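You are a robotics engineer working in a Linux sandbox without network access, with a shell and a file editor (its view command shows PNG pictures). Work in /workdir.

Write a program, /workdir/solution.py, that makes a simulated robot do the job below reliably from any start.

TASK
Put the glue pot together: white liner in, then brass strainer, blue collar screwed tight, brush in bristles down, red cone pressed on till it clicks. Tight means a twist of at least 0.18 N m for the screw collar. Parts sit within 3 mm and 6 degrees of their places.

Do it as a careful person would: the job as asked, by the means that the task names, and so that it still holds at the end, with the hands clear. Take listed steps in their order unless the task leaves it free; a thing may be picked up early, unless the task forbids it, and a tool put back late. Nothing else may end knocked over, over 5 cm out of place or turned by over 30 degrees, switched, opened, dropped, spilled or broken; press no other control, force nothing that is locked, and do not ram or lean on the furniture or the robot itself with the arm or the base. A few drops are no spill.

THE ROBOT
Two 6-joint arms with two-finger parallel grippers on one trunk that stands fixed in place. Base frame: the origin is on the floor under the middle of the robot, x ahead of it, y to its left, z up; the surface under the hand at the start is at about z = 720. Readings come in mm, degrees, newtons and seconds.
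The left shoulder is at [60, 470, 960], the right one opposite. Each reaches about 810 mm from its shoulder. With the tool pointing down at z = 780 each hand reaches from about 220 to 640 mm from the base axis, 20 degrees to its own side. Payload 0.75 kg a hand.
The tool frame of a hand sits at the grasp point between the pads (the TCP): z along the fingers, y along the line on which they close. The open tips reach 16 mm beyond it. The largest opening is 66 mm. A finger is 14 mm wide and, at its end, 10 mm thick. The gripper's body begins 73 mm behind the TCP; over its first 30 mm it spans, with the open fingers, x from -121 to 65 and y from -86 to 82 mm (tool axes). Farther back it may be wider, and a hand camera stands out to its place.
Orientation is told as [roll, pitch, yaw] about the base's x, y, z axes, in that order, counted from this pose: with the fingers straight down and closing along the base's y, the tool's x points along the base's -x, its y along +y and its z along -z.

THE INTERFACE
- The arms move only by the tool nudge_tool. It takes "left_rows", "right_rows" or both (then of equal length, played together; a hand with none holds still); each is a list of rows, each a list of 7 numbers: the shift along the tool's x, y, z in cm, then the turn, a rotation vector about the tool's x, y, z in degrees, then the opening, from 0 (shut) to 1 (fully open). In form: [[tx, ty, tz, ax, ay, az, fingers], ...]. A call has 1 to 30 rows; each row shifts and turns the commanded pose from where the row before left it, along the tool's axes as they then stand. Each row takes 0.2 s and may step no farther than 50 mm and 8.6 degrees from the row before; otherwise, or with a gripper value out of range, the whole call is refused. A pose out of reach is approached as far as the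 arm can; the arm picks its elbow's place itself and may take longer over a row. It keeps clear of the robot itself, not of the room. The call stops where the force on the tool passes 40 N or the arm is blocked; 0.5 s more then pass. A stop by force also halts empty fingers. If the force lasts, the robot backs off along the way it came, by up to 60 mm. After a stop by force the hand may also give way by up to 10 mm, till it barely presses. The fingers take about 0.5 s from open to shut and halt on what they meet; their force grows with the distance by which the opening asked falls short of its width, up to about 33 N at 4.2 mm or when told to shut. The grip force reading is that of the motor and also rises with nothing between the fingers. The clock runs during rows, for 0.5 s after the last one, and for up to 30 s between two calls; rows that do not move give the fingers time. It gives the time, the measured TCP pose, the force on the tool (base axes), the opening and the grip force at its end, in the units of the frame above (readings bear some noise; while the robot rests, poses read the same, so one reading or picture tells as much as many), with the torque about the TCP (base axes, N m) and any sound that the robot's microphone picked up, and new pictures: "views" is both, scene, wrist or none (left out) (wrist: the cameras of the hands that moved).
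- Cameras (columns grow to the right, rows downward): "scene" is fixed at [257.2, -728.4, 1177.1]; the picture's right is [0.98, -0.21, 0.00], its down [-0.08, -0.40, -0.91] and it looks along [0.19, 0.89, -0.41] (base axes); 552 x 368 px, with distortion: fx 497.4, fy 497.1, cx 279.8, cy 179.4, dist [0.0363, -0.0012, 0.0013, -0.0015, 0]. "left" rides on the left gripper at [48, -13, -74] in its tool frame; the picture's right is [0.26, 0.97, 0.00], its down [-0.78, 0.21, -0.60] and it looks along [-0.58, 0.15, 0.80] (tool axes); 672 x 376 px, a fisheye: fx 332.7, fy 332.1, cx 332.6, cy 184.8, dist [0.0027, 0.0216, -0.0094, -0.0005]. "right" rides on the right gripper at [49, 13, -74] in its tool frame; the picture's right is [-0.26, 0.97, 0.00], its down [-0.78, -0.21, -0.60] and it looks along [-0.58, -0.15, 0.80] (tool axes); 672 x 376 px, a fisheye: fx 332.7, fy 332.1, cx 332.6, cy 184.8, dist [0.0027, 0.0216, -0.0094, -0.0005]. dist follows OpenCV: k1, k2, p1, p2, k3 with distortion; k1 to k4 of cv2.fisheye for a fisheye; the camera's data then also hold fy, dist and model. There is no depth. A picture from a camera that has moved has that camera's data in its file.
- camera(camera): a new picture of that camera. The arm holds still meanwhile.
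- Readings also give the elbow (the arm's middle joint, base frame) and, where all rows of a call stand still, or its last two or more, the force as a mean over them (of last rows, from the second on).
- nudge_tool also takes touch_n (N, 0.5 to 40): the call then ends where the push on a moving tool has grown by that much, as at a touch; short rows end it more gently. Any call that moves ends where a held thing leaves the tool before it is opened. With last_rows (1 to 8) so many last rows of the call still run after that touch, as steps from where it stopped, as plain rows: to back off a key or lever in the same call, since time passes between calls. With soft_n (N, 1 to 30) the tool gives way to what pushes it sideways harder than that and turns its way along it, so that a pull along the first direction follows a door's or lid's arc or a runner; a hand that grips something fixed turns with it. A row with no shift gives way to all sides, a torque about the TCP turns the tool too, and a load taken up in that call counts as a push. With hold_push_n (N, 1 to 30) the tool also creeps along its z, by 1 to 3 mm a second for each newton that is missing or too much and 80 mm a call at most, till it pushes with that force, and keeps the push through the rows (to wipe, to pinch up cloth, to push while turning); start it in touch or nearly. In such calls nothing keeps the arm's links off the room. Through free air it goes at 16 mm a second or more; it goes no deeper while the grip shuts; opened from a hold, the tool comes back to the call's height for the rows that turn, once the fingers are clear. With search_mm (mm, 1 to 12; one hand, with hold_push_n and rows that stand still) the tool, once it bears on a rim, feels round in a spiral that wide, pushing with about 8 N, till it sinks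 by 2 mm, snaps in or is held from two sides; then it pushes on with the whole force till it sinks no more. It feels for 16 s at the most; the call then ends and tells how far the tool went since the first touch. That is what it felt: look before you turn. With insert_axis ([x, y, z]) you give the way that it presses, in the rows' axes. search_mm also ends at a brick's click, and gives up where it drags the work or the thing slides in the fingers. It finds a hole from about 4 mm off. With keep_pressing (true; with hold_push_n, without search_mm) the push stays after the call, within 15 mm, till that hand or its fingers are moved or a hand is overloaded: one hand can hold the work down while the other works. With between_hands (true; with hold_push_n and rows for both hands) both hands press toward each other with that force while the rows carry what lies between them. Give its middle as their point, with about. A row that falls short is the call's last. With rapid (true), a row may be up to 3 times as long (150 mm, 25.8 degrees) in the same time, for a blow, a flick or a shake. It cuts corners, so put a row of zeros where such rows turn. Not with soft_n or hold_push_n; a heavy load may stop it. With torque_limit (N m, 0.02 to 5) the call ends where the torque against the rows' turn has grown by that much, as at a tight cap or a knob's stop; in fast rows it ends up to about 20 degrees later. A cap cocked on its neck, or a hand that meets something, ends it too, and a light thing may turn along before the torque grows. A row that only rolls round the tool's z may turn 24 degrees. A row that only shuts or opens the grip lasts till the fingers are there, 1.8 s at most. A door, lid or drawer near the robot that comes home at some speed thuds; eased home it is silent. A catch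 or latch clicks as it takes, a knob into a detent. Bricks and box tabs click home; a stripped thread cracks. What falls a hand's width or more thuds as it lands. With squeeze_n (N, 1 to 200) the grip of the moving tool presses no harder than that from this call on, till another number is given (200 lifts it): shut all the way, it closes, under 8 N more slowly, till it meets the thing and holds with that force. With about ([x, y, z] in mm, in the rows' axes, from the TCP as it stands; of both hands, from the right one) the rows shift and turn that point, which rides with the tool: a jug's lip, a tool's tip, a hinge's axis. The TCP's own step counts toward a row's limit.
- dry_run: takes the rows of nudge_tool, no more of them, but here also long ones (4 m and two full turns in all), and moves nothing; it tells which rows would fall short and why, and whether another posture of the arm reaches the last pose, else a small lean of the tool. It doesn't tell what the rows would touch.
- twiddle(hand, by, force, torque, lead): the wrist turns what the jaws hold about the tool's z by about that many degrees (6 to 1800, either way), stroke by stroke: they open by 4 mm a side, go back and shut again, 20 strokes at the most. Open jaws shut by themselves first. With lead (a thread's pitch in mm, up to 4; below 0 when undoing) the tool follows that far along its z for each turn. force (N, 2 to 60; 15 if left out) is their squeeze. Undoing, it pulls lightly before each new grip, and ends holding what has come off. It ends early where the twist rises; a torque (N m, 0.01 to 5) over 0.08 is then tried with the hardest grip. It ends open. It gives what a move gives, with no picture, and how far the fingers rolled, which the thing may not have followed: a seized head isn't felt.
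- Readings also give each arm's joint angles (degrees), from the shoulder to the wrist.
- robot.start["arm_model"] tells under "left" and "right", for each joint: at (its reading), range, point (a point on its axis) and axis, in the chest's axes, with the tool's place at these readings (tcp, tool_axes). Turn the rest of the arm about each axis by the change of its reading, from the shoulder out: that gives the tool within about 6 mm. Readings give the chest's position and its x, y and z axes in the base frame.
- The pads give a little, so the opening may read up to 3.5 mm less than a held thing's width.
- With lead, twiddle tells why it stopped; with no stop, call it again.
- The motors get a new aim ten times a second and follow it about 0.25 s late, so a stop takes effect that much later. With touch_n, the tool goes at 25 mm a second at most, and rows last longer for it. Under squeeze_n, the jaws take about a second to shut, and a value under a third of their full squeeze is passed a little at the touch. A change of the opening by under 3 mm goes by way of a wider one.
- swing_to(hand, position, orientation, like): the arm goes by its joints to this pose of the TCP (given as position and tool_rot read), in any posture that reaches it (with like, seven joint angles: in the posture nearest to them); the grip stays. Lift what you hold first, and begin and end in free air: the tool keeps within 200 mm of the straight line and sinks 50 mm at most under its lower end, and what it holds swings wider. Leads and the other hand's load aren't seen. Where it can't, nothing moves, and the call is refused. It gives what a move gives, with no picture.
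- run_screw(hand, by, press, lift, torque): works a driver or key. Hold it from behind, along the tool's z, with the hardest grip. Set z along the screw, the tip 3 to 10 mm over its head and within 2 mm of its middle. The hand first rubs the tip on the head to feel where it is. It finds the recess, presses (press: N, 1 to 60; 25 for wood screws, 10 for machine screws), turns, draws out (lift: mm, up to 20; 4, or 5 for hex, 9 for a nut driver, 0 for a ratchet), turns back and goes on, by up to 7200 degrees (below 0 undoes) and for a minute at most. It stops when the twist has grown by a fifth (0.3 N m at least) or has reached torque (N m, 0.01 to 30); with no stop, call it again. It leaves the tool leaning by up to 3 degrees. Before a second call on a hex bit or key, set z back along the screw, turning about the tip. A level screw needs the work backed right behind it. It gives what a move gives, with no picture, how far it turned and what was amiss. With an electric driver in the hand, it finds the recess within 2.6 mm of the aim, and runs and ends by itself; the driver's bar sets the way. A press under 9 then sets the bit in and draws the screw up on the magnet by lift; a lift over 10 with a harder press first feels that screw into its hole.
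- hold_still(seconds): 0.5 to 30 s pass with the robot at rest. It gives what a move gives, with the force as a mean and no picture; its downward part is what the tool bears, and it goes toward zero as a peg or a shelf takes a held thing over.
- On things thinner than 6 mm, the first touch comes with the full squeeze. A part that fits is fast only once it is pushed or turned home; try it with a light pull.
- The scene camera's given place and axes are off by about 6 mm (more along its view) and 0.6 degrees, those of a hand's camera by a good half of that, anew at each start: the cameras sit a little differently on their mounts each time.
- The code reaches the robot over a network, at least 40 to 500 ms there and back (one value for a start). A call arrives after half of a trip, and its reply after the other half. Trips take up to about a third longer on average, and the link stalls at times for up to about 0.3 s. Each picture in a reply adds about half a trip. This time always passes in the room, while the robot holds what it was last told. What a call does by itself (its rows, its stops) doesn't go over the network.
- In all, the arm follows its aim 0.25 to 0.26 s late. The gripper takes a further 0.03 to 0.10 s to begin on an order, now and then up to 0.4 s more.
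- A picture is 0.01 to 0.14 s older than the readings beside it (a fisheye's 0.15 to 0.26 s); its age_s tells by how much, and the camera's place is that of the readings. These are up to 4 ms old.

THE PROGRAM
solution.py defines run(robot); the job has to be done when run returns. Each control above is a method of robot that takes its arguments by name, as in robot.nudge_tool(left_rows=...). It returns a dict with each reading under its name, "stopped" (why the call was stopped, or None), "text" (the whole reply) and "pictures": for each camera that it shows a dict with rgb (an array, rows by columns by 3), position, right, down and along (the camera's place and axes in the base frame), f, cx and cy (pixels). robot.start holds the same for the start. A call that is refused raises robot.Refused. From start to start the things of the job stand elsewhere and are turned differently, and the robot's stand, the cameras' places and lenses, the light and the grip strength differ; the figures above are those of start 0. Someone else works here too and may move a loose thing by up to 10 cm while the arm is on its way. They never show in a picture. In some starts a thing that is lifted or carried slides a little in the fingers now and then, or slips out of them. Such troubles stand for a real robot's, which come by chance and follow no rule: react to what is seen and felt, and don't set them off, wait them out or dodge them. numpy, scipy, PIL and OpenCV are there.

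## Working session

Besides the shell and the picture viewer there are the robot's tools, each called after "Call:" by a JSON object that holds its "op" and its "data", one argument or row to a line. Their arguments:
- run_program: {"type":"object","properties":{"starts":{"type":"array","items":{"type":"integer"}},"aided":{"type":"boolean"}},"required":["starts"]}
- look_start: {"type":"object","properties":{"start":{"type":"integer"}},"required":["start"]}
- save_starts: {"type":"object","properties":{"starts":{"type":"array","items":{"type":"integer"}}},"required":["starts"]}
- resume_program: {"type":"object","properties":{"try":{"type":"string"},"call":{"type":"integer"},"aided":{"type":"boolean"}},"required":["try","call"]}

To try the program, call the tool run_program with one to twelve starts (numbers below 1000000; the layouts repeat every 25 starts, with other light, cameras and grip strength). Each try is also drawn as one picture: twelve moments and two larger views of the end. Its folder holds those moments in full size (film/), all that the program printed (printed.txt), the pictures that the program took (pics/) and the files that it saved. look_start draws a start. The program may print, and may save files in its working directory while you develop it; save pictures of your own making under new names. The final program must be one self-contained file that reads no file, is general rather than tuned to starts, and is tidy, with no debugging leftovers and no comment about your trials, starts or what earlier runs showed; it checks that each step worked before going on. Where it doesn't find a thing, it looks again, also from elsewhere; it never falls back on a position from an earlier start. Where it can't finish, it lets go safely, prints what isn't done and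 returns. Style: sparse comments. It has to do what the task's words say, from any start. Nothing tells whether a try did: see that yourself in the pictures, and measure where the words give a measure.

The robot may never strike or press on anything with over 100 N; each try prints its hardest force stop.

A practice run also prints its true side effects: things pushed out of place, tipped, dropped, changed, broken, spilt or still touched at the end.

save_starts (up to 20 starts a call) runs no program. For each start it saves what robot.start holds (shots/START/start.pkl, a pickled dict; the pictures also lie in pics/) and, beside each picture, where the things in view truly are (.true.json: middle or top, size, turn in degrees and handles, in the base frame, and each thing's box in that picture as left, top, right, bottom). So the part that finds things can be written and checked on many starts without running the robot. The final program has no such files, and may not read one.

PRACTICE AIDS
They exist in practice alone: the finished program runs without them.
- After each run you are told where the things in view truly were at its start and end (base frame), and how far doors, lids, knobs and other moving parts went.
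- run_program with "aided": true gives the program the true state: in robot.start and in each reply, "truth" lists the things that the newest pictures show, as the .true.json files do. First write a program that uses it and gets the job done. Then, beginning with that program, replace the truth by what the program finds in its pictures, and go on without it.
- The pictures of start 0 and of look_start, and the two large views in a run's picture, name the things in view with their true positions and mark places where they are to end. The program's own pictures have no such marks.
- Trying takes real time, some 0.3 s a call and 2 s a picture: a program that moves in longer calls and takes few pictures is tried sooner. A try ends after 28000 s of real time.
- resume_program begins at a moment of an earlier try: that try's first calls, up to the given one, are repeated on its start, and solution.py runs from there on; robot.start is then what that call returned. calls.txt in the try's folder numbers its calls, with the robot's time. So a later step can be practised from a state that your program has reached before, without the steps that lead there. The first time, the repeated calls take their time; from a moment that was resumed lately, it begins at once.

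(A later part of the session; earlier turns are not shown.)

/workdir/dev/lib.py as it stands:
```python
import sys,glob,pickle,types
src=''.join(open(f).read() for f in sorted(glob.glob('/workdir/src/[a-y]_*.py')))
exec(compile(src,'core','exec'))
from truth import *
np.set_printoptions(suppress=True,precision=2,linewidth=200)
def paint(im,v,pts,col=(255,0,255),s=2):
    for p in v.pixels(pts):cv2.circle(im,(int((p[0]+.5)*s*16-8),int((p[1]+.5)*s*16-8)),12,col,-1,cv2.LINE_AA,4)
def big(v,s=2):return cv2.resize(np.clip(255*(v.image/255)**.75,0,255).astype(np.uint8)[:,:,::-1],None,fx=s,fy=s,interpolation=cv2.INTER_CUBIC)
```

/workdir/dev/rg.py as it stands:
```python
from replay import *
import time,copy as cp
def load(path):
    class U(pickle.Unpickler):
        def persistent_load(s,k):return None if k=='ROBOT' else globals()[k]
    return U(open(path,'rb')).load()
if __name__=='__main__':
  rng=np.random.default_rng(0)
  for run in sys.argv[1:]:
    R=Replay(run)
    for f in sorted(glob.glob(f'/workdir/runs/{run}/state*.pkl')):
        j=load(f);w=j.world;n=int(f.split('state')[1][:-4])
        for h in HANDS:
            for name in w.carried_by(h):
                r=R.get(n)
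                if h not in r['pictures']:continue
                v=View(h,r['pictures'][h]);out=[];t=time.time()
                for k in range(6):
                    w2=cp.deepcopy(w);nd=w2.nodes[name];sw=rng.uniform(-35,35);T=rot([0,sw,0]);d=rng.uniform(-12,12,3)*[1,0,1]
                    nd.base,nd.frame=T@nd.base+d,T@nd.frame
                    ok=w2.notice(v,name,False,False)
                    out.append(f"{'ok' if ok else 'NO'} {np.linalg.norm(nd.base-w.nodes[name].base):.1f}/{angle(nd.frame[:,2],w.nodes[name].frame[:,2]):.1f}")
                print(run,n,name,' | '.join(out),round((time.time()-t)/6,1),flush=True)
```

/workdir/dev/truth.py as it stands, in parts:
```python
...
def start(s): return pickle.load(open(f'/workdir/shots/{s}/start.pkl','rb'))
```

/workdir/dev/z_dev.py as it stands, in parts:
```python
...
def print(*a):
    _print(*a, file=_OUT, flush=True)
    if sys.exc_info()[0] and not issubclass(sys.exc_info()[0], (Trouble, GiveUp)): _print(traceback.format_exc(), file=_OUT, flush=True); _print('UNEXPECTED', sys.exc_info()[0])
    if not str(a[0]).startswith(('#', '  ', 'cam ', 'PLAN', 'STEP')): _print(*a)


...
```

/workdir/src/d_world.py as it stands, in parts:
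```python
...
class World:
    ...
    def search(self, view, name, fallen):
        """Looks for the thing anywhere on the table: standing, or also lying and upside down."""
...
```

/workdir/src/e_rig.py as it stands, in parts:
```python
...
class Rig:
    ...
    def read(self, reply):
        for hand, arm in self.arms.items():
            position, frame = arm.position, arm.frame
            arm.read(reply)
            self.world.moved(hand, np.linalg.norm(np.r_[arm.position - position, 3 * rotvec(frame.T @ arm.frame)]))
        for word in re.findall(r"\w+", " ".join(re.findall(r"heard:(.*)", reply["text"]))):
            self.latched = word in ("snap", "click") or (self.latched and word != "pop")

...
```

View /workdir/runs/042_start144/film.png

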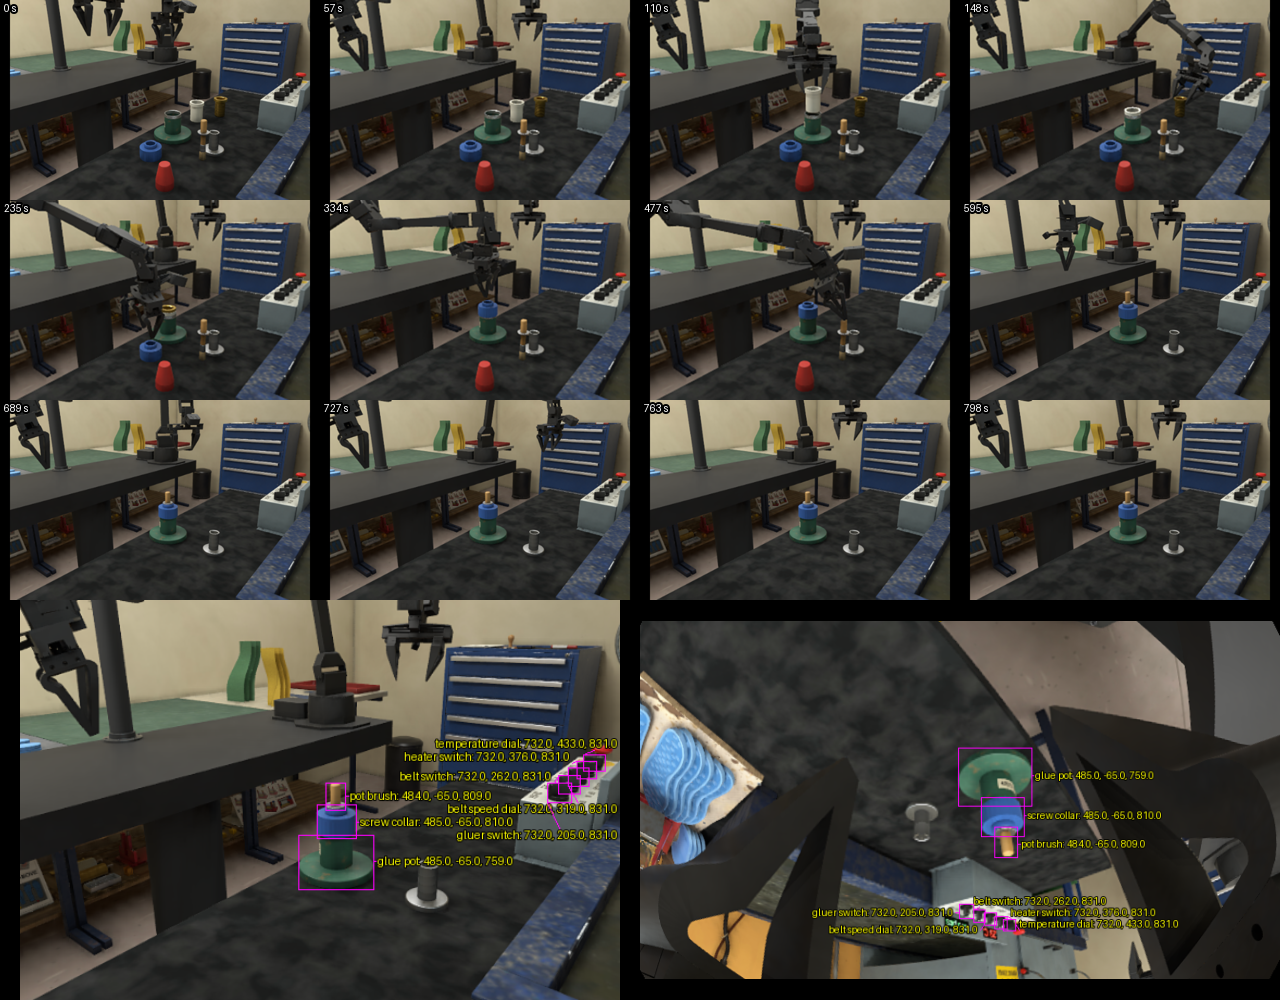

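```bash
cd /workdir; cat > dev/cs.py <<'EOF'
# for each pick: where the part sits in the hand after the lift, and how that changes until release
import sys,glob,re
import numpy as np
name=sys.argv[1]; hold={'cone':17,'strainer':64,'liner':63,'collar':18,'brush':97}[name]
rows=[]
for d in sorted(glob.glob('/workdir/runs/0[2-9]*')):
    try: t=open(d+'/debug.txt').read()
    except: continue
    if 'DROP' in t: continue
    for m in re.finditer(r'PLAN %s (\w+) grasp \((-?\d+), (\S+)\).*\nSTEP pick %s'%(name,name),t):
        seg=t[m.end():]
        e=re.search(r'\nPLAN|\nSTEP (push_home|stroke|find|pick)',seg); seg=seg[:e.start()] if e else seg
        hs=[]
        for x in re.finditer(name[:3]+r'\*\[[^\]]*\]\[[^\]]*\] in\[([^\]]*)\]\[([^\]]*)\]',seg):
            b=np.array(x.group(1).split(),float); a=np.array(x.group(2).split(),float)*np.pi/180
            hs.append(np.r_[b+hold*a,np.degrees(np.arctan2(-a[0],-a[2]))])
        ops=[float(o) for o,f in re.findall(r'op([\d.]+)/([\d.]+)',seg) if float(f)>10]
        if not hs: continue
        hs=np.array(hs); out='left the tool' in seg
        rows.append((d.split('/')[-1],m.group(1),int(m.group(2)),hs[0],hs[min(1,len(hs)-1)],hs[-1],ops[:1],ops[-1:],out))
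np.set_printoptions(precision=1,suppress=True)
print(len(rows))
x0=np.array([r[3][0] for r in rows]); print('x0 pct',np.percentile(x0,[0,5,25,50,75,95,100]))
for r in sorted(rows,key=lambda r:r[3][0]):
    slid=np.abs(r[4]-r[3])[[0,2]].max()
    if slid>1.2 or r[-1] or abs(r[3][0]-3)>2.3: print(r[0],r[1][0],r[2],r[3],r[4],r[5],r[6],r[7],'OUT' if r[-1] else '')
EOF
python dev/cs.py cone; grep -n "def hand_points" -A28 src/a_geo.py; grep -n "cone" src/a_geo.py
```

```text
81
x0 pct [-2.  -0.3  3.   5.   6.   7.7  8.9]
029_start42 r 25 [-2.   0.2  4.  24. ] [-2.1  0.2  3.9 25.3] [-2.1  0.2  4.2 25.9] [40.5] [40.5] 
029_start39 l 25 [-1.5  0.   2.7 22.5] [-1.7  0.   2.7 24.3] [-1.6 -0.1  2.6 25.2] [40.8] [40.8] 
038_start105 l 10 [-0.9  0.1  3.6  9. ] [-0.4  0.1  6.6  8.8] [-0.4 -0.   6.6  8.8] [39.9] [39.9] 
039_start119 r 15 [-0.8  0.3  4.7 14.3] [-0.9  0.2  4.8 14.9] [-1.2  0.2  4.6 22. ] [41.2] [41.2] 
030_start52 l 15 [-0.3 -0.1  3.2 16.4] [-0.3 -0.2  3.2 16.4] [-0.5 -0.1  3.1 18.1] [40.4] [40.3] 
031_start58 r 40 [ 0.3 -0.1  5.1 38.8] [ 0.3 -0.1  5.2 39.4] [ 0.4  0.   5.1 39.6] [40.8] [40.7] 
038_start106 r 30 [ 2.9  0.4  6.5 31.3] [ 4.5  0.2  8.8 27.9] [ 4.4  0.2  9.  28.7] [41.0] [39.9] 
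029_start40 r 15 [ 5.2  0.2  4.5 15.8] [ 3.6  0.1  5.8 15. ] [ 3.6  0.2  5.6 17.3] [41.0] [40.9] 
031_start67 r 25 [ 5.3 -0.1  6.9 25.4] [ 5.3 -0.1  7.2 25. ] [ 5.2 -0.1  7.3 25. ] [40.0] [40.0] 
039_start118 r 10 [ 5.3 -0.2  6.3 10.1] [ 5.2 -0.2  6.2  9.7] [ 5.3 -0.2  6.2  9.9] [40.9] [41.1] 
031_start64 r 20 [ 5.3 -0.5  5.9 20.9] [ 5.9 -0.6  5.9 21.5] [ 5.7 -0.6  5.6 25.8] [40.4] [39.9] 
039_start117 r 25 [ 5.4 -0.1  4.  26.2] [ 5.2 -0.2  4.2 26.8] [ 5.3 -0.2  4.5 27. ] [40.2] [40.2] 
029_start38 r 35 [ 5.4 -0.2  4.2 35. ] [ 5.5 -0.1  4.3 36.1] [ 5.5 -0.2  4.4 37.1] [40.1] [40.2] 
038_start104 r 40 [ 5.5 -0.1  5.2 38.7] [ 5.5 -0.1  5.4 39.3] [ 5.5 -0.1  5.5 39.2] [40.6] [40.6] 
035_start88 r 35 [ 5.5 -0.7  5.8 35.5] [ 9.3 -0.8  8.4 26.9] [17.7 -0.6  8.7 26.7] [40.2] [0.0] OUT
042_start137 r 15 [ 5.6  0.1  7.  14.6] [ 5.5  0.1  7.2 14.8] [ 5.5 -0.   7.1 14.8] [41.1] [40.6] 
039_start114 r 20 [ 5.7 -0.3  5.1 20.4] [ 5.7 -0.2  5.2 20.4] [ 5.6 -0.3  5.2 21. ] [40.1] [40.0] 
035_start88 r 35 [ 5.8 -0.7  4.2 34.9] [ 5.8 -0.7  4.2 34.9] [ 5.8 -0.7  4.2 34.9] [40.5] [40.0] 
030_start54 r 40 [ 5.8 -0.2  5.4 40.3] [ 5.8 -0.1  5.4 40.8] [ 5.8 -0.1  5.4 41.7] [40.6] [40.4] 
039_start107 l 0 [5.9 0.2 8.4 0.3] [5.8 0.2 8.5 0.4] [5.8 0.2 8.4 2. ] [40.6] [40.6] 
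031_start63 r 35 [ 6.  -0.   5.1 35.3] [ 6.  -0.1  5.4 35.9] [ 5.9 -0.1  5.6 36.5] [40.1] [40.1] 
030_start46 l 15 [ 6.   0.3  7.7 15.2] [ 6.   0.2  7.8 15.3] [ 6.1  0.2  7.7 15.1] [39.9] [39.9] 
038_start110 r 25 [ 6.1  0.3  6.6 24.9] [ 6.2  0.3  6.6 25.1] [ 6.3  0.3  6.8 25.8] [40.7] [40.8] 
038_start103 r 35 [ 6.2 -0.3  7.8 34.1] [ 6.2 -0.3  7.6 33.8] [ 6.3 -0.3  7.5 33.3] [40.0] [40.0] 
030_start55 l 10 [6.2 0.  5.8 9.8] [ 6.2 -0.   5.7  9.7] [ 6.   0.   5.8 11.6] [39.8] [39.8] 
030_start50 r 0 [ 6.3 -0.   5.2  0.1] [ 6.2 -0.   5.3  0.1] [ 6.2 -0.1  5.3  0.1] [39.9] [39.9] 
038_start111 r 0 [ 6.3  0.3  4.2 -0.8] [ 6.2  0.1  6.4 -1.7] [ 6.2  0.1  6.3 -2. ] [40.1] [39.9] 
031_start65 r 15 [ 6.3  0.   6.8 15.9] [ 6.3  0.   6.8 15.4] [ 9.6 -0.3  6.3 19.7] [40.8] [39.3] 
042_start144 r 15 [ 6.4  0.1  6.7 14.7] [ 9.6 -0.2  6.4 19.5] [ 9.6 -0.2  6.4 19.5] [40.5] [0.0] OUT
029_start34 r 40 [ 6.5 -0.2  5.6 41.2] [ 6.5 -0.1  5.6 41. ] [ 6.1 -0.2  6.  45. ] [39.9] [39.9] 
029_start37 r 15 [ 6.5 -0.1  4.3 15.6] [ 6.5 -0.1  4.5 15.1] [ 6.5 -0.1  4.5 14.9] [40.5] [40.3] 
035_start86 r 0 [ 6.6 -0.1  5.4  0.2] [ 6.6 -0.1  5.4  0.2] [ 6.6 -0.1  5.4  0.2] [39.9] [39.9] 
031_start57 l 0 [6.7 0.1 8.9 0.1] [7.6 0.1 9.2 0.4] [7.7 0.1 9.2 0.8] [40.4] [40.0] 
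035_start86 r 0 [ 7.  -0.2  6.2  0.6] [ 7.1 -0.2  6.1  0.4] [ 7.1 -0.2  6.   0.5] [40.1] [40.1] 
042_start142 r 20 [ 7.   0.3  6.3 20.9] [ 7.   0.3  6.5 20.5] [ 7.1  0.2  6.6 20.9] [40.4] [40.2] 
030_start49 r 10 [ 7.1 -0.2  5.  10.2] [ 7.  -0.3  5.  10.1] [ 7.1 -0.2  5.   9.9] [40.7] [40.7] 
041_start124 r 10 [ 7.5 -0.3  6.4 10.1] [ 7.5 -0.3  6.3  9.7] [ 7.6 -0.4  6.2 12. ] [40.6] [40.5] 
039_start115 r 15 [ 7.7  0.2  6.5 16.3] [ 7.7  0.2  6.6 15.6] [ 8.2  0.2  6.1 16.9] [40.3] [39.9] 
038_start102 l 15 [ 7.8  0.2  7.8 14.4] [ 7.5  0.1  7.9 15.2] [ 7.6  0.1  7.8 15.4] [39.7] [39.9] 
042_start138 r 35 [ 7.9  0.1  7.8 38.2] [ 8.   0.2  7.6 37.8] [ 7.7  0.1  7.9 40.1] [40.3] [39.7] 
028_start33 r 40 [ 8.7  0.1  5.9 40.9] [ 8.7  0.1  5.9 41.8] [ 9.5  0.1  6.  42.9] [39.2] [38.4] 
042_start139 l 25 [ 8.9 -0.2  6.1 26.4] [ 8.9 -0.1  6.1 26.4] [11.1 -0.2  5.2 29.7] [39.1] [37.7] 
235:def hand_points(opening):
236-    return np.vstack([solid.points + opening * solid.way for solid in FINGERS + BODY])
237-
238-
239-class Chain:
240-    """The six joints of one arm."""
241-    USED = [0, 1, 3, 4, 5, 6]
242-
243-    def __init__(self, model, chest):
244-        self.rest = np.array(model["at"])[self.USED]
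245-        self.points = np.array(model["point"])[self.USED] + chest
246-        self.axes = unit(np.array(model["axis"])[self.USED])
247-        self.limits = np.array(model["range"])[self.USED]
248-        self.tcp = np.array(model["tcp"]) + chest
249-        self.frame = squared_up(np.array(model["tool_axes"]).T)
250-        self.shoulder = self.points[1]
251-        self.wrist = (self.points[4] - self.tcp) @ self.frame
252-        self.links = np.linalg.norm(np.diff(self.points[[1, 2, 4]], axis=0), axis=1)
253-        self.senses = np.round([self.axes[0, 2], 1, 1, self.axes[3] @ unit(self.points[4] - self.points[2]),
254-                                1, self.axes[5] @ self.frame[:, 2]])
255-        self.zero = self.rest[:3] - self.arm_angles(self.points[4])
256-
257-    def forward(self, q):
258-        """The tool's position and axes, and how each joint shifts and turns them."""
259-        turn, shift, axes, points = np.eye(3), np.zeros(3), [], []
260-        for axis, point, change in zip(self.axes, self.points, q - self.rest):
261-            axes.append(turn @ axis)
262-            points.append(turn @ point + shift)
263-            step = rot(axis * change)
1:"""Assembles the glue pot: liner, strainer, screw collar, brush and cone cap.
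196:    "cone": Shape([(0, 16, 0), (17.6, 16, 0), (17.6, 0, 1), (21, 0, 1), (21, 16, 0), (12.4, 56, 1), (0, 56, 0)],
```

```bash
cd /workdir; sed -n 150,237p src/a_geo.py; grep -n "def see_fingers" -A32 src/d_world.py
```

```text
        for r0, r1, z0, z1 in zip(self.r, self.r[1:], self.z, self.z[1:]):
            if z1 - z0 < 4:
                continue
            ratio = (r0 + (r1 - r0) * (eye[2] - z0) / (z1 - z0)) / (np.hypot(*eye[:2]) + 1e-9)
            if abs(ratio) >= 1:
                continue
            share = spaced(max(1, int(0.8 * (z1 - z0) / step)))[:, None]
            for phi in np.arctan2(eye[1], eye[0]) + np.array([-1, 1]) * np.arccos(ratio):
                low, high = (np.array([r * np.cos(phi), r * np.sin(phi), z]) for r, z in ((r0, z0), (r1, z1)))
                points.append(low + share * (high - low))
                tangents.append(np.tile(unit(high - low), (len(share), 1)))
        points, tangents = np.vstack(points), np.vstack(tangents)
        seen = ~self.hides(points, eye)
        return points[seen], tangents[seen]

    def distance(self, points):
        """How far the points (in the part's frame) are from the part, taken as solid from its foot up."""
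        r, z = np.hypot(points[..., :1], points[..., 1:2]), points[..., 2:]
        gaps = np.stack([r - self.bulk[0], np.maximum(z - self.bulk[1], -z)])
        return (np.linalg.norm(np.maximum(gaps, 0), axis=0) + np.minimum(gaps.max(0), 0)).min(-1)

    def skin(self, azimuth, grown=0.0):
        """Points on the coloured patches that face the azimuth, or beside the flanks if grown."""
        r, z = self.patches.T
        turns = np.array([-90, 90] if grown else [-55, -25, 0, 25, 55]) * RAD
        phi = np.asarray(azimuth)[..., None] + np.repeat(turns, len(r))
        r, z = np.tile(r + grown, len(turns)), np.tile(z, len(turns))
        return np.stack([r * np.cos(phi), r * np.sin(phi), z + 0 * phi], -1)


SHAPES = {
    "pot": Shape([(0, 0, 0), (58.5, 0, 1), (58.5, 12.6, 1), (25.8, 12.6, 1), (26, 67.2, 1), (26, 77, 1),
                  (22.7, 77, 1), (22.7, 10, 0), (0, 10, 0)],
                 [(54, 12.6), (46, 12.6), (36, 12.6), (26, 22), (26, 60)]),
    "liner": Shape([(0, 0, 0), (22.2, 2, 1), (22.2, 60.5, 0), (25.4, 60.5, 1), (25.4, 70.4, 1), (19, 70.4, 1),
                    (19, 3, 0), (0, 3, 0)],
                   [(22, 10), (22, 25), (22, 40), (25, 65), (22, 70.4)], slope=3),
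    "strainer": Shape([(0, 0, 0), (18.5, 2, 1), (18.5, 61.4, 0), (24.8, 61.4, 1), (24.8, 69.4, 1),
                       (16.8, 69.4, 1), (16.8, 3, 0), (0, 3, 0)],
                      [(18, 10), (18, 25), (18, 40), (24.5, 65), (21, 69.4)], slope=6),
    "collar": Shape([(0, 25, 0), (12.1, 25, 1), (26.6, 25, 0), (26.6, 0, 1), (29.6, 0, 1), (29.6, 29.7, 1),
                     (17.3, 29.7, 1), (17.3, 38.5, 0), (16.3, 39.6, 1), (12.1, 39.6, 1), (12.1, 26, 0), (0, 26, 0)],
                    [(29, 7), (29, 20), (26, 29.7), (21, 29.7), (15, 39.6)]),
    "brush": Shape([(0, 0, 0), (8.6, 2.5, 1), (8.6, 21, 0), (7.6, 21, 0), (7.6, 40, 0), (6.7, 40, 0), (6.7, 78.5, 0),
                    (15.4, 78.5, 0), (15.4, 80.5, 1), (7.9, 80.5, 1), (7.9, 110.5, 0), (6.5, 113.5, 1), (0, 113.5, 0)],
                   [(8, 10), (6.5, 50), (7.5, 92), (7.5, 104), (3, 113.5)], slope=5),
    "cone": Shape([(0, 16, 0), (17.6, 16, 0), (17.6, 0, 1), (21, 0, 1), (21, 16, 0), (12.4, 56, 1), (0, 56, 0)],
                  [(21, 7), (20, 20), (17, 34), (14, 48), (6, 56)], slope=-12),
    "holder": Shape([(0, 0, 0), (29.6, 0, 0), (29.6, 6.2, 1), (13.3, 6.2, 1), (13.3, 57.6, 1), (11.2, 57.6, 1),
                     (11.2, 6, 0), (0, 6, 0)],
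                    [(27, 6.2), (23, 6.2), (18, 6.2), (13, 25), (13, 45)]),
}


class Solid:
    """A convex piece of the hand, in the tool frame. A finger's piece has a side and moves with the opening."""

    def __init__(self, corners, side=0):
        corners = np.array(corners, float) * [1, side or 1, 1]
        self.way = np.array([0, side / 2, 0])
        self.planes = np.unique(ConvexHull(corners).equations.round(6), axis=0)
        self.points = np.vstack([np.linspace(a, b, 2 + int(np.linalg.norm(b - a) / 18))
                                 for a, b in combinations(corners, 2) if np.isclose(a, b, atol=20).any()])

    def hides(self, points, eye, opening):
        height = (points - opening * self.way) @ self.planes[:, :3].T + self.planes[:, 3]
        rate = (eye - points) @ self.planes[:, :3].T
        crossing = -height / np.where(np.abs(rate) < 1e-9, 1e-9, rate)
        enters = np.where(rate < 0, crossing, 0).max(1)
        return np.maximum(enters, 0) < np.where(rate >= 0, crossing, 1).min(1)


FINGER_TIP = np.array([3.0, 0.0, 10.0])
FINGER_EDGE = np.array([[16.8, 19.7, -25], [8.6, 1.9, 16], [8.6, 0.1, 16], [-1.2, 0.1, 16], [-18.5, 4.7, -35]])
BLADE = [[9.4, -0.4, 16.8], [9.4, 2.6, 16.8], [-2, -0.4, 16.8], [-2, 2.6, 16.8],
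         [25, 5, -55], [24, 34, -55], [-26, 6, -55], [-26, 34, -55]]
KNUCKLE = [[x, y, z] for x, z in ((20, -36), (31, -47), (33, -62), (20, -75), (0, -55)) for y in (4, 37)]
FINGERS = [Solid(corners, side) for corners in (BLADE, KNUCKLE) for side in (-1, 1)]
BODY = [Solid(list(product(*spans))) for spans in (
    ((-42, 36), (-87, 87), (-104, -70)),  # rail
    ((30, 66), (-28, 28), (-92, -60)),  # camera
    ((-123, -25), (-28, 28), (-150, -85)),  # bracket
    ((-32, 32), (-34, 34), (-230, -100)))]  # wrist


def hand_points(opening):
    return np.vstack([solid.points + opening * solid.way for solid in FINGERS + BODY])

153:    def see_fingers(self, hand, views, openings):
154-        """Finds the camera's place on its hand from pictures of the empty fingers."""
155-        camera = self.nodes[hand + " camera"]
156-        for view in views:
157-            view.eye, view.axes = camera.base, camera.frame
158-        tips = (FINGER_TIP - camera.base - camera_shift(views, openings)) @ camera.frame
159-
160-        def observe():
161-            at, _, effect = self.relative(hand, hand + " camera")
162-            lever = FINGER_TIP @ self.nodes[hand + " camera"].frame
163-            return tips - at - lever, (carried(lever) @ effect)[:3], np.diag([0.3, 0.4, 0.8]) ** 2
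164-        self.fuse(observe)
165-
166-    def aim_view(self, view):
167-        view.eye, view.axes, _ = self.pose(view.camera + " camera")
168-        view.hands = [(FINGERS if hand == view.camera else FINGERS + BODY, *self.pose(hand)[:2], arm.opening)
169-                      for hand, arm in self.arms.items()]
170-
171-    def sighting(self, view, name, base, frame):
172-        others = [(SHAPES[thing], *self.pose(thing)[:2]) for thing in self.things() if thing != name]
173-        return Sighting(view, name, base, frame, [o for o in others if may_hide(o[1], base, view.eye)])
174-
175-    def track(self, view, name, slack=None):
176-        """Fits the thing near its expected pose; slack widens the search, in its carrier's axes."""
177-        (base, frame, _), axes = self.pose(name), turned(view.axes)
178-        spread = axes @ self.doubt(name, view.camera + " camera") @ axes.T + np.diag([0.4] * 3 + [0.5] * 3) ** 2
179-        if slack is not None:
180-            axes = turned(self.pose(self.nodes[name].carrier)[1])
181-            spread = spread + axes @ np.diag(np.square(slack)) @ axes.T
182-        ray, distance = unit(base - view.eye), np.linalg.norm(base - view.eye)
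183-        across = square_to(ray)
184-        reach = 3 * np.sqrt(np.linalg.eigvalsh(across @ spread[:3, :3] @ across.T)[-1])
185-        if reach / distance * view.focal[0] < 6:
```

```bash
cd /workdir; for n in liner strainer collar brush; do echo == $n; python dev/cs.py $n | awk 'NR<=2 || 1' | cut -c1-150 | head -70; done
```

```text
== liner
81
x0 pct [0.5 1.4 2.4 2.8 3.4 4.6 5.6]
031_start58 l 40 [ 0.5 -0.2  3.7 40. ] [ 0.4 -0.   4.2 40. ] [ 0.3 -0.   4.3 40.2] [48.2] [48.2] 
030_start54 l 5 [ 1.4 -0.1  3.   4.8] [ 2.3 -0.1  4.9  4.1] [ 2.1 -0.1  5.6  4.2] [47.9] [47.9] 
042_start139 l 0 [ 2.6 -0.1  5.9  0.1] [ 3.8 -0.2 12.  -2.7] [ 3.8 -0.1 12.1 -2.8] [48.8] [48.3] 
029_start44 l 35 [ 2.7  0.   6.  35. ] [ 5.8 -0.   9.9 34.4] [ 5.7 -0.  10.1 34.3] [48.3] [48.1] 
039_start115 l 25 [ 2.8 -0.2  4.7 24.9] [ 4.9 -0.  10.3 24. ] [ 4.8 -0.2 10.3 24. ] [48.4] [48.3] 
038_start105 l 0 [ 3.4 -0.1  4.7  0. ] [ 3.3 -0.1  7.7 -1.6] [ 3.7 -0.   8.   3. ] [48.3] [48.0] 
038_start106 l 0 [4.1 0.  5.7 0.1] [ 4.2  0.1  9.3 -1.3] [ 4.1  0.1  9.6 -1.6] [48.3] [48.3] 
038_start101 l 0 [ 5.6 -0.1  6.   0.6] [ 5.6 -0.1  6.4  0.5] [ 5.8 -0.   6.4  0.8] [48.9] [48.4] 
== strainer
88
x0 pct [-0.1  0.6  1.9  2.7  3.6  5.7  8.9]
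030_start48 l 55 [-0.1  0.2  6.2 56.8] [-0.3 -0.2  6.4 56.4] [-0.7 -0.3  6.5 56.7] [48.0] [47.4] 
031_start60 l 5 [0.2 0.2 5.2 5.1] [0.1 0.1 5.3 5. ] [0.2 0.1 5.2 5. ] [47.2] [47.2] 
042_start137 l 25 [ 0.4  0.2  2.7 24.6] [ 0.4  0.1  2.8 24.6] [ 4.7  0.  11.1 24.1] [47.1] [46.9] 
042_start136 l 25 [ 0.4  0.   4.6 24.3] [ 0.4  0.1  4.7 24.3] [ 0.4  0.1  4.6 26.2] [48.7] [48.7] 
035_start87 l 25 [ 0.5  0.2  3.9 24.6] [ 0.5  0.1  4.  24.6] [ 0.3  0.2  4.  25.2] [47.3] [47.2] 
031_start63 l 15 [ 0.7  0.   4.1 14.8] [ 0.7 -0.1  4.3 14.6] [ 0.8  0.1  4.2 16. ] [48.5] [48.3] 
035_start86 r 10 [ 0.9 -0.1  2.9  9.9] [ 3.3  0.  16.7  9.3] [ 3.2  0.1 16.6  9.5] [48.3] [48.3] 
039_start112 l 25 [ 1.9  0.1  3.7 24.9] [ 1.9  0.1  3.7 24.9] [ 1.9  0.1  3.7 24.9] [47.8] [0.0] OUT
038_start103 l 0 [ 2.1 -0.1  5.5  0.1] [ 1.7 -0.1 13.6 -4.2] [ 1.8 -0.  13.3 -2.6] [47.2] [46.9] 
039_start120 l 0 [ 2.2 -0.1  4.6  0.2] [ 2.2 -0.1  4.6  0.2] [ 2.2 -0.1  4.6  0.2] [48.6] [0.0] OUT
031_start64 l 0 [ 2.2 -0.1  6.6  0. ] [ 2.  -0.1 11.1 -1.9] [ 2.1 -0.1 13.9 -2.8] [47.4] [47.0] 
030_start45 l 0 [ 2.5  0.2  5.  -0.2] [ 2.5  0.1  9.  -2.2] [ 2.4  0.1  9.2 -2.3] [47.2] [47.0] 
038_start106 l 0 [ 2.6  0.2  4.1 -0.5] [ 2.7  0.2  7.1 -2.5] [ 2.7  0.1  7.  -2.6] [47.3] [46.9] 
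041_start132 l 5 [3.2 0.1 7.4 5.2] [3.2 0.1 7.4 5.2] [3.2 0.1 7.4 5.2] [48.5] [0.1] OUT
038_start106 l 0 [3.6 0.3 5.1 0.3] [ 4.6  0.4 11.2 -0.6] [ 4.6  0.4 11.2 -0.6] [48.3] [47.0] 
039_start112 l 55 [ 6.   0.2  6.3 55.3] [ 6.   0.2  6.3 55.3] [ 6.   0.2  6.3 55.3] [47.0] [0.1] OUT
039_start120 l 55 [ 6.   0.   8.6 54.8] [ 6.1 -0.1  8.6 54.8] [ 6.   0.   8.8 54.8] [47.3] [47.3] 
038_start105 l 40 [ 6.9  0.   6.1 40.3] [ 6.9  0.   6.1 40.3] [ 6.9  0.   6.1 40.3] [47.6] [0.1] OUT
031_start58 l 40 [ 7.  -0.2  7.5 40.4] [ 7.  -0.2  7.3 40.5] [ 6.9 -0.2  7.5 41. ] [48.5] [48.5] 
039_start116 r 35 [ 8.9  0.1 15.8 34.8] [ 9.   0.  15.8 34.9] [ 8.9  0.  15.9 35.4] [48.4] [48.3] 
== collar
82
x0 pct [-1.3  0.6  2.2  3.6  5.4  6.5 11.9]
038_start103 l 30 [-1.3 -0.3  5.  29.6] [-1.4 -0.3  5.1 29.7] [-1.5 -0.3  5.1 30.4] [58.0] [58.0] 
030_start47 r 20 [-0.6  0.   4.2 19.8] [-0.6  0.   4.3 19.8] [-0.6  0.1  4.3 19.8] [58.6] [58.6] 
042_start136 r 0 [ 0.4 -0.1  4.5 -0.3] [ 0.7 -0.1 11.7 -1.2] [ 0.5 -0.1 11.4 -1.4] [58.1] [58.1] 
028_start33 r 5 [ 0.5 -0.1  4.5  4.5] [ 0.4 -0.1  4.6  4.5] [ 0.9 -0.1  4.2  9.2] [58.1] [58.1] 
031_start66 l 20 [ 0.5  0.   4.1 20.3] [ 0.5  0.1  4.1 20.3] [ 0.6  0.1  4.2 20.3] [58.1] [58.0] 
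029_start37 r 0 [ 1.3 -0.1  6.5  0.6] [ 1.2 -0.1 10.2  0.6] [ 1.3 -0.1 10.1  0.6] [57.8] [57.8] 
038_start108 r 5 [ 1.3 -0.1  4.4  5. ] [ 1.6 -0.1  9.2  5.1] [ 1.7 -0.1  9.2  5.5] [57.9] [57.9] 
038_start111 r 0 [ 2.2 -0.2  5.1 -0.1] [ 2.8 -0.2  6.8  1.9] [ 2.7 -0.1  7.   2.4] [58.3] [58.2] 
038_start105 l 0 [ 2.4  0.1  5.1 -1.6] [ 1.6  0.1  9.2 -1.2] [ 1.6  0.   9.2 -1.3] [57.9] [57.8] 
038_start104 r 25 [ 2.5  0.3  6.3 25.1] [ 6.3  0.3 14.4 25.8] [ 6.1  0.2 14.7 26.2] [58.1] [58.2] 
031_start62 r 0 [4.7 0.  7.9 0.4] [ 5.3  0.  10.3 -3.3] [  4.2   0.   10.3 -10.8] [58.2] [58.1] 
039_start119 r 5 [5.5 0.2 6.7 5.2] [5.3 0.2 6.9 5.4] [5.4 0.2 6.9 5.4] [58.3] [58.3] 
042_start137 r 5 [ 5.5 -0.1  6.5  5.7] [ 6.5 -0.1  7.   2.1] [ 6.5 -0.1  7.1  2.1] [58.0] [57.8] 
030_start56 l 25 [ 5.6 -0.1  7.9 25.1] [ 5.4  0.   8.2 25.2] [ 5.9 -0.   7.8 29.9] [58.3] [58.3] 
038_start106 l 25 [ 5.6  0.2  5.9 25.4] [ 5.5  0.2  6.  25.4] [ 5.5  0.2  5.9 25.3] [58.0] [58.0] 
031_start57 l 30 [ 5.7  0.2  6.1 30.2] [ 5.9  0.1  6.2 31.8] [ 5.8  0.1  6.3 29.2] [58.2] [58.2] 
030_start49 r 20 [ 5.8  0.1  8.7 20.6] [ 5.7  0.1  8.9 20.6] [ 5.7  0.1  8.8 20.6] [58.5] [58.5] 
042_start135 r 25 [ 5.8  0.2  6.6 25.4] [ 6.5  0.2  6.5 25.1] [ 6.5  0.2  6.7 25.4] [58.3] [58.2] 
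029_start43 r 10 [ 6.   0.1  8.9 10.7] [ 6.   0.1  8.9 10.7] [ 5.9  0.1  8.9 10.9] [58.3] [58.3] 
031_start59 r 40 [ 6.2  0.2  5.7 40.1] [ 8.4  0.3  8.7 38.9] [ 8.3  0.2  8.7 39.5] [57.8] [57.7] 
029_start41 l 20 [ 6.2  0.2  7.3 20.4] [ 6.1  0.2  7.6 20.5] [ 6.2  0.1  7.6 20.6] [58.2] [58.2] 
039_start122 r 20 [ 6.2  0.2  6.9 20.4] [ 6.1  0.2  7.1 20.4] [ 6.   0.2  7.5 21. ] [58.2] [58.2] 
030_start50 r 0 [6.3 0.1 8.  0.8] [6.2 0.  8.2 0.8] [ 7.5 -0.   7.8 10.1] [58.1] [57.7] 
042_start144 r 5 [6.4 0.1 7.2 5.5] [6.3 0.1 7.4 5.6] [6.3 0.  7.4 5.6] [58.1] [58.1] 
042_start141 l 20 [ 6.4  0.3  8.4 20.1] [ 6.5  0.3  8.7 20.6] [ 6.5  0.3  8.6 22.5] [57.9] [57.5] 
035_start88 r 30 [ 6.4 -1.1  6.5 30. ] [ 7.4 -1.   6.4 34.3] [ 7.3 -1.1  6.5 34.8] [58.5] [58.5] 
029_start35 r 25 [ 6.5  0.4  6.7 25.4] [ 7.6  0.4  6.5 25. ] [ 8.   0.4  6.4 24.5] [58.7] [57.8] 
038_start101 r 15 [ 6.5 -0.   6.9 15.4] [ 6.3 -0.1  7.1 15.5] [ 6.1 -0.   7.  21.7] [58.4] [58.1] 
031_start60 r 25 [ 6.6  0.2  6.5 25.3] [ 6.7  0.2  6.5 25.4] [ 6.7  0.1  6.7 26.2] [58.3] [58.3] 
039_start116 l 20 [ 6.9  0.1  7.4 20.4] [ 6.8  0.1  7.6 20.4] [ 6.8  0.2  7.7 20.6] [57.9] [57.9] 
039_start107 l 30 [ 7.   0.1  6.1 30.5] [ 7.2  0.2  6.1 30.6] [ 7.1  0.1  6.  30.9] [58.3] [58.3] 
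035_start88 r 30 [11.9 -1.1 15.4 27.6] [11.8 -1.3 25.8 18.1] [11.8 -1.3 25.7 18. ] [57.5] [56.6] 
== brush
86
x0 pct [0.3 1.1 2.3 3.  3.7 4.3 4.9]
038_start108 l 45 [ 0.3 -0.3  6.2 44.3] [ 2.5 -0.2  9.  44.4] [ 4.4 -0.5 10.9 44.5] [14.6] [14.5] 
042_start144 r 30 [ 0.7  0.   4.4 28.8] [ 0.5 -0.3  4.7 29.6] [ 0.4 -0.2  5.  30.3] [14.4] [14.5] 
031_start59 l 15 [ 3.3  0.1  6.3 15.2] [ 4.7  0.1 11.3 14.9] [ 4.7  0.1 11.6 14.9] [14.8] [14.8] 
030_start48 r 0 [ 3.7 -0.1  3.9 -0.4] [ 3.8 -0.3  8.8 -0.4] [ 3.6 -0.1  9.  -0.4] [14.6] [14.6] 
038_start111 r 5 [3.8 0.  3.8 4.8] [4.5 0.2 7.5 4.8] [4.1 0.1 8.3 4.9] [14.6] [14.6] 
042_start137 r 35 [ 4.  -0.   5.4 34.1] [ 6.  -0.1  8.3 34.9] [ 5.9  0.   8.6 34.7] [14.4] [14.3] 
```

```bash
cd /workdir; sed -n 239,311p src/a_geo.py; sed -n 1,152p src/d_world.py
```

```text
class Chain:
    """The six joints of one arm."""
    USED = [0, 1, 3, 4, 5, 6]

    def __init__(self, model, chest):
        self.rest = np.array(model["at"])[self.USED]
        self.points = np.array(model["point"])[self.USED] + chest
        self.axes = unit(np.array(model["axis"])[self.USED])
        self.limits = np.array(model["range"])[self.USED]
        self.tcp = np.array(model["tcp"]) + chest
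        self.frame = squared_up(np.array(model["tool_axes"]).T)
        self.shoulder = self.points[1]
        self.wrist = (self.points[4] - self.tcp) @ self.frame
        self.links = np.linalg.norm(np.diff(self.points[[1, 2, 4]], axis=0), axis=1)
        self.senses = np.round([self.axes[0, 2], 1, 1, self.axes[3] @ unit(self.points[4] - self.points[2]),
                                1, self.axes[5] @ self.frame[:, 2]])
        self.zero = self.rest[:3] - self.arm_angles(self.points[4])

    def forward(self, q):
        """The tool's position and axes, and how each joint shifts and turns them."""
        turn, shift, axes, points = np.eye(3), np.zeros(3), [], []
        for axis, point, change in zip(self.axes, self.points, q - self.rest):
            axes.append(turn @ axis)
            points.append(turn @ point + shift)
            step = rot(axis * change)
            shift = shift + turn @ (point - step @ point)
            turn = turn @ step
        position, axes = turn @ self.tcp + shift, np.array(axes)
        return position, turn @ self.frame, np.vstack([np.cross(axes, position - points).T * RAD, axes.T])

    def inverse(self, position, frame, q):
        """Joint angles near q for the pose, and by how much they miss it."""
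        q = np.array(q, float)
        for _ in range(40):
            at, axes, jacobian = self.forward(q)
            miss = np.r_[position - at, rotvec(frame @ axes.T)]
            if np.abs(miss).max() < 2e-3:
                break
            step = np.linalg.solve(jacobian.T @ jacobian + 1e-3 * np.eye(6), jacobian.T @ miss)
            q += step * min(1, 15 / np.abs(step).max())
        return q, np.abs(miss).max()

    def arm_angles(self, wrist):
        """The first three joints for this place of the wrist, but for a constant."""
        (x, y, z), (upper, fore) = wrist - self.shoulder, self.links
        span = np.clip(np.linalg.norm([x, y, z]), 50, upper + fore - 0.1)
        lift = np.arctan2(z, np.hypot(x, y)) + np.arccos((upper ** 2 + span ** 2 - fore ** 2) / (2 * upper * span))
        bend = np.arccos((upper ** 2 + fore ** 2 - span ** 2) / (2 * upper * fore))
        return np.array([np.arctan2(y, x), -lift, -bend]) / RAD * self.senses[:3]

    def posture(self, position, frame):
        """Rough joint angles for the pose, with the elbow up and the forearm rolled least."""
        q = np.zeros(6)
        q[:3] = self.zero + self.arm_angles(position + frame @ self.wrist)
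        turns = [rot(axis * change) for axis, change in zip(self.axes, q - self.rest)]
        m = (reduce(np.matmul, turns) @ self.frame).T @ frame
        sense = np.sign(m[0, 2] + 1e-9)
        q[3:] = np.array([np.arctan2(sense * m[1, 2], sense * m[0, 2]), sense * np.arccos(np.clip(m[2, 2], -1, 1)),
                          np.arctan2(sense * m[2, 1], -sense * m[2, 0])]) / RAD * self.senses[3:]
        return q

    def room(self, path):
        """How near the joints come to their ends along the path."""
        return np.min([path - self.limits[:, 0], self.limits[:, 1] - path])

    def stretch(self, position, frame):
        return np.linalg.norm(position + frame @ self.wrist - self.shoulder)

    def weight_moments(self, q):
        _, frame, jacobian = self.forward(q)
        return -(carried(frame @ [0, 0, -110]) @ jacobian)[2] / RAD / 300


# How far a thing may shift and turn: on the pot, on something under it, and in the fingers.
SETTLED, PROPPED = [2, 2, 8, 3, 3, 0], [5, 5, 8, 6, 6, 0]
SLID, SWUNG = [5, 2, 6, 3, 8, 3], [20, 1, 20, 3, 40, 3]


class Node:
    """A pose that is reckoned from that of its carrier."""

    def __init__(self, block, carrier, base, frame):
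        self.block, self.carrier, self.base, self.frame = block, carrier, base, frame


class World:
    """A Kalman filter for the errors of arms and cameras and for the poses of the things."""
    ARM_SPREAD = [1.5] * 6 + [0.01, 0.7, 0.7, 2, 2, 0.01]
    WANDER = np.array([0.6] * 3 + [0.15] * 3)
    NAMES = ["table", "scene camera", "left camera", "right camera", *SHAPES]
    SIZE = 36 + 6 * len(NAMES)

    def __init__(self, arms, start):
        self.arms, self.nodes, self.seen, self.round = arms, {}, {}, 0
        self.blocks = {hand: slice(18 * k, 18 * k + 18) for k, hand in enumerate(HANDS)}
        self.errors, self.spread = np.zeros(36), np.zeros((self.SIZE, self.SIZE))
        self.chart, self.upset = None, set()
        self.put("table", None, TABLE * UP, np.eye(3), [0.01, 0.01, 3, 0.05, 0.05, 0.01])
        view = View("scene", start["pictures"]["scene"])
        self.put("scene camera", None, view.eye, view.axes, [7] * 3 + [0.7] * 3)
        for hand, arm in arms.items():
            self.spread[self.blocks[hand], self.blocks[hand]] = np.diag(np.r_[self.ARM_SPREAD, self.WANDER] ** 2)
            view = View(hand, start["pictures"][hand])
            self.put(hand + " camera", hand, (view.eye - arm.position) @ arm.frame, arm.frame.T @ view.axes,
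                     [4] * 3 + [0.4] * 3)

    def put(self, name, carrier, base, frame, sigmas):
        first = 36 + 6 * self.NAMES.index(name)
        block = slice(first, first + 6)
        self.nodes[name] = Node(block, carrier, np.array(base, float), frame)
        self.spread[block], self.spread[:, block] = 0, 0
        self.loosen(name, sigmas)

    def loosen(self, name, sigmas):
        block = self.nodes[name].block
        self.spread[block, block] += np.diag(np.square(sigmas))

    def hand_over(self, name, carrier, sigmas):
        (base, frame, _), (origin, axes, _) = self.pose(name), self.pose(carrier)
        self.put(name, carrier, (base - origin) @ axes, axes.T @ frame, sigmas)

    def set_down(self, name, base, frame, doubt):
        """Notes that the thing rests on the table about here."""
        shape, axis = SHAPES[name], frame[:, 2]
        place, lies = (base + axis * shape.height / 2) * [1, 1, 0], abs(axis[2]) < 0.7
        frame = shape.lying(bearing(axis)) if lies else np.eye(3) if axis[2] > 0 else DOWN
        self.put(name, "table", shape.resting(place, frame), frame,
                 [doubt, doubt] + ([1, 2, 2, 20] if lies else [0.1] * 4))

    def forget(self, name):
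        self.nodes.pop(name, None)
        self.seen.pop(name, None)

    def carrier(self, name):
        return self.nodes[name].carrier if name in self.nodes else None

    def things(self):
        return [name for name in SHAPES if name in self.nodes]

    def carried_by(self, carrier):
        return [name for name in self.things() if self.carrier(name) == carrier]

    def stack(self):
        return ["pot", *self.carried_by("pot")]

    def pose(self, name):
        """Position and axes, and how the filter's state shifts and turns them."""
        effect = np.zeros((6, self.SIZE))
        if name is None:
            return np.zeros(3), np.eye(3), effect
        if name in HANDS:
            arm, (offset, flex, wander) = self.arms[name], self.errors[self.blocks[name]].reshape(3, 6)
            moments = arm.chain.weight_moments(arm.q)
            position, frame, jacobian = arm.chain.forward(arm.q + offset + flex * moments)
            effect[:, self.blocks[name]] = np.hstack([jacobian, jacobian * moments, np.eye(6)])
            return position + wander[:3], rot(wander[3:]) @ frame, effect
        node = self.nodes[name]
        origin, axes, effect = self.pose(node.carrier)
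        effect = carried(axes @ node.base) @ effect
        effect[:, node.block] += turned(axes)
        return origin + axes @ node.base, axes @ node.frame, effect

    def relative(self, name, to):
        """Like pose, but as seen from another node and in its axes."""
        (base, frame, effect), (origin, axes, own) = self.pose(name), self.pose(to)
        return (base - origin) @ axes, axes.T @ frame, turned(axes.T) @ (effect - carried(base - origin) @ own)

    def doubt(self, name, to):
        effect = self.relative(name, to)[2]
        return effect @ self.spread @ effect.T

    def offsets(self, hand):
        return self.errors[self.blocks[hand]][:6]

    def joints_for(self, hand, position, frame, near=None):
        """The joint readings at which the tool truly has this pose."""
        chain, (offset, flex, wander) = self.arms[hand].chain, self.errors[self.blocks[hand]].reshape(3, 6)
        near = chain.posture(position, frame) if near is None else near + offset
        q, miss = chain.inverse(position - wander[:3], rot(-wander[3:]) @ frame, near)
        if miss > 1:
            raise Trouble(f"the {hand} hand cannot reach that far")
        return q - offset - flex * chain.weight_moments(q - offset)

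    def moved(self, hand, distance):
        block = slice(self.blocks[hand].stop - 6, self.blocks[hand].stop)
        keep = np.exp(-distance / 200 - 0.04 * min(distance, 1))
        self.errors[block] *= keep
        self.spread[block] *= keep
        self.spread[:, block] *= keep
        self.spread[block, block] += np.diag((1 - keep ** 2) * self.WANDER ** 2)
        for name in self.carried_by(hand):
            self.loosen(name, np.sqrt(min(distance, 100) / 100) * np.array([0.3, 0.1, 0.3, 0.3, 0.6, 0.3]))

    def fuse(self, observe):
        total = np.zeros(self.SIZE)
        for _ in range(3):
            miss, effect, noise = observe()
            gain = np.linalg.solve(effect @ self.spread @ effect.T + noise, effect @ self.spread).T
            step = gain @ (miss + effect @ total) - total
            total += step
            self.errors += step[:36]
            for node in self.nodes.values():
                node.base, node.frame = node.base + step[node.block][:3], rot(step[node.block][3:]) @ node.frame
        keep = np.eye(self.SIZE) - gain @ effect
        self.spread = keep @ self.spread @ keep.T + gain @ noise @ gain.T

    def surprise(self, observe):
        miss, effect, noise = observe()
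        return np.sqrt(miss @ np.linalg.solve(effect @ self.spread @ effect.T + noise, miss))

    def measure(self, sighting):
        """The sighting as a measurement of the thing's pose from the camera."""
        view, axes = sighting.view, turned(sighting.view.axes)
        base, axis = (sighting.base - view.eye) @ view.axes, sighting.frame[:, 2] @ view.axes
        noise = np.linalg.inv(axes.T @ sighting.information @ axes + 1e-4 * np.eye(6))
        rest = noise @ axes.T @ sighting.gradient
        noise = noise * 0.05 * (2 + sighting.count / 12) / sighting.match ** 2
        noise[:3, :3] += np.outer(base, base) * 0.003 ** 2 + np.eye(3) * (0.1 ** 2 + 0.0006 ** 2 * base @ base)
        noise[3:, 3:] += np.eye(3) * 0.2 ** 2

        def observe():
            at, frame, effect = self.relative(sighting.name, view.camera + " camera")
            return np.r_[base - at, rotvec(turn_onto(frame[:, 2], axis))] + rest, effect, noise
        return observe
```

```bash
cd /workdir; cat dev/lag.py | head -60; cat dev/rp.py | head -50; cat dev/ed.py
```

```text
from lib import *
def lags(run):
    L=pickle.load(open(f'../runs/{run}/log.pkl','rb'));st=L[0][2]
    arms={h:Arm(h,st) for h in HANDS};cmd={h:(a.position.copy(),a.frame.copy(),a.q.copy()) for h,a in arms.items()};out=[]
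    for n,(m,kw,r) in enumerate(L):
        if not n or m!='nudge_tool':continue
        for h,a in arms.items():
            q0=a.q;a.read(r);rows=kw.get(h+'_rows')
            if not rows:continue
            p,R,q=cmd[h];qs=[q]
            for row in rows:
                p=p+R@np.array(row[:3])*10;R=R@rot(row[3:6]);q=a.chain.inverse(p,R,q)[0];qs.append(q)
            cmd[h]=(p,R,q)
            out.append(dict(n=n,h=h,q0=q0,q=a.q,qs=np.array(qs),stop=r['stopped'],F=r[h+'_wrist_force'],chain=a.chain,kw=kw))
    return out
if __name__=='__main__':
  for e in lags(sys.argv[1]):
    if e['h']==sys.argv[2] and int(sys.argv[3])<=e['n']<=int(sys.argv[4]):
        J=e['chain'].forward(e['q'])[2]
        print(f"{e['n']:3d}",'dc',e['qs'][-1]-e['qs'][0],'dq',e['q']-e['q0'],'lag',e['qs'][-1]-e['q'],'STOP' if e['stop'] else '')
# rp.py RUN STATE [pictures...]: replays the looks after a saved state through the current code
from rg import *
def show(ims,cols=2):
    while len(ims)%cols:ims.append(0*ims[0])
    h=max(i.shape[0] for i in ims);w=max(i.shape[1] for i in ims)
    ims=[cv2.copyMakeBorder(i,0,h-i.shape[0],0,w-i.shape[1],0) for i in ims]
    cv2.imwrite('/tmp/o.png',np.vstack([np.hstack(ims[k:k+cols]) for k in range(0,len(ims),cols)]))
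if __name__=='__main__':
    run,st=sys.argv[1:3];R=Replay(run);j=load(f'/workdir/runs/{run}/state{st}.pkl');w=j.world;ims=[]
    w.forget('liner');w.upset.add('liner')
    for n in range(int(st)+1,42):
        r=R.get(n);j.rig.read(r);vs=[View(c,p) for c,p in r['pictures'].items()]
        if not vs or n<27:continue
        for v in vs:
            if (n,v.camera) in((30,'left'),(34,'left'),(40,'left'),(41,'scene')):
                w.aim_view(v);s=w.track(v,'liner',[3,3,1,2,2,5]);print(n,v.camera,s.count,s.match,s.colour,s.base-w.pose('liner')[0])
                im=big(v,1);paint(im,v,s.outline()[0],s=1);ims.append(im)
        if n<41:w.absorb(vs,['liner'])
    show(ims)
def sub(path,a,b):
    path='/workdir/src/'+path
    s=open(path).read(); assert s.count(a)==1,(path,a,s.count(a)); open(path,'w').write(s.replace(a,b))
def between(path,a,b,new):
    path='/workdir/src/'+path
    s=open(path).read(); assert s.count(a)==1,(path,a,s.count(a)); i=s.index(a); j=s.index(b,i+1) if b else len(s)
    open(path,'w').write(s[:i]+new+s[j:])
```

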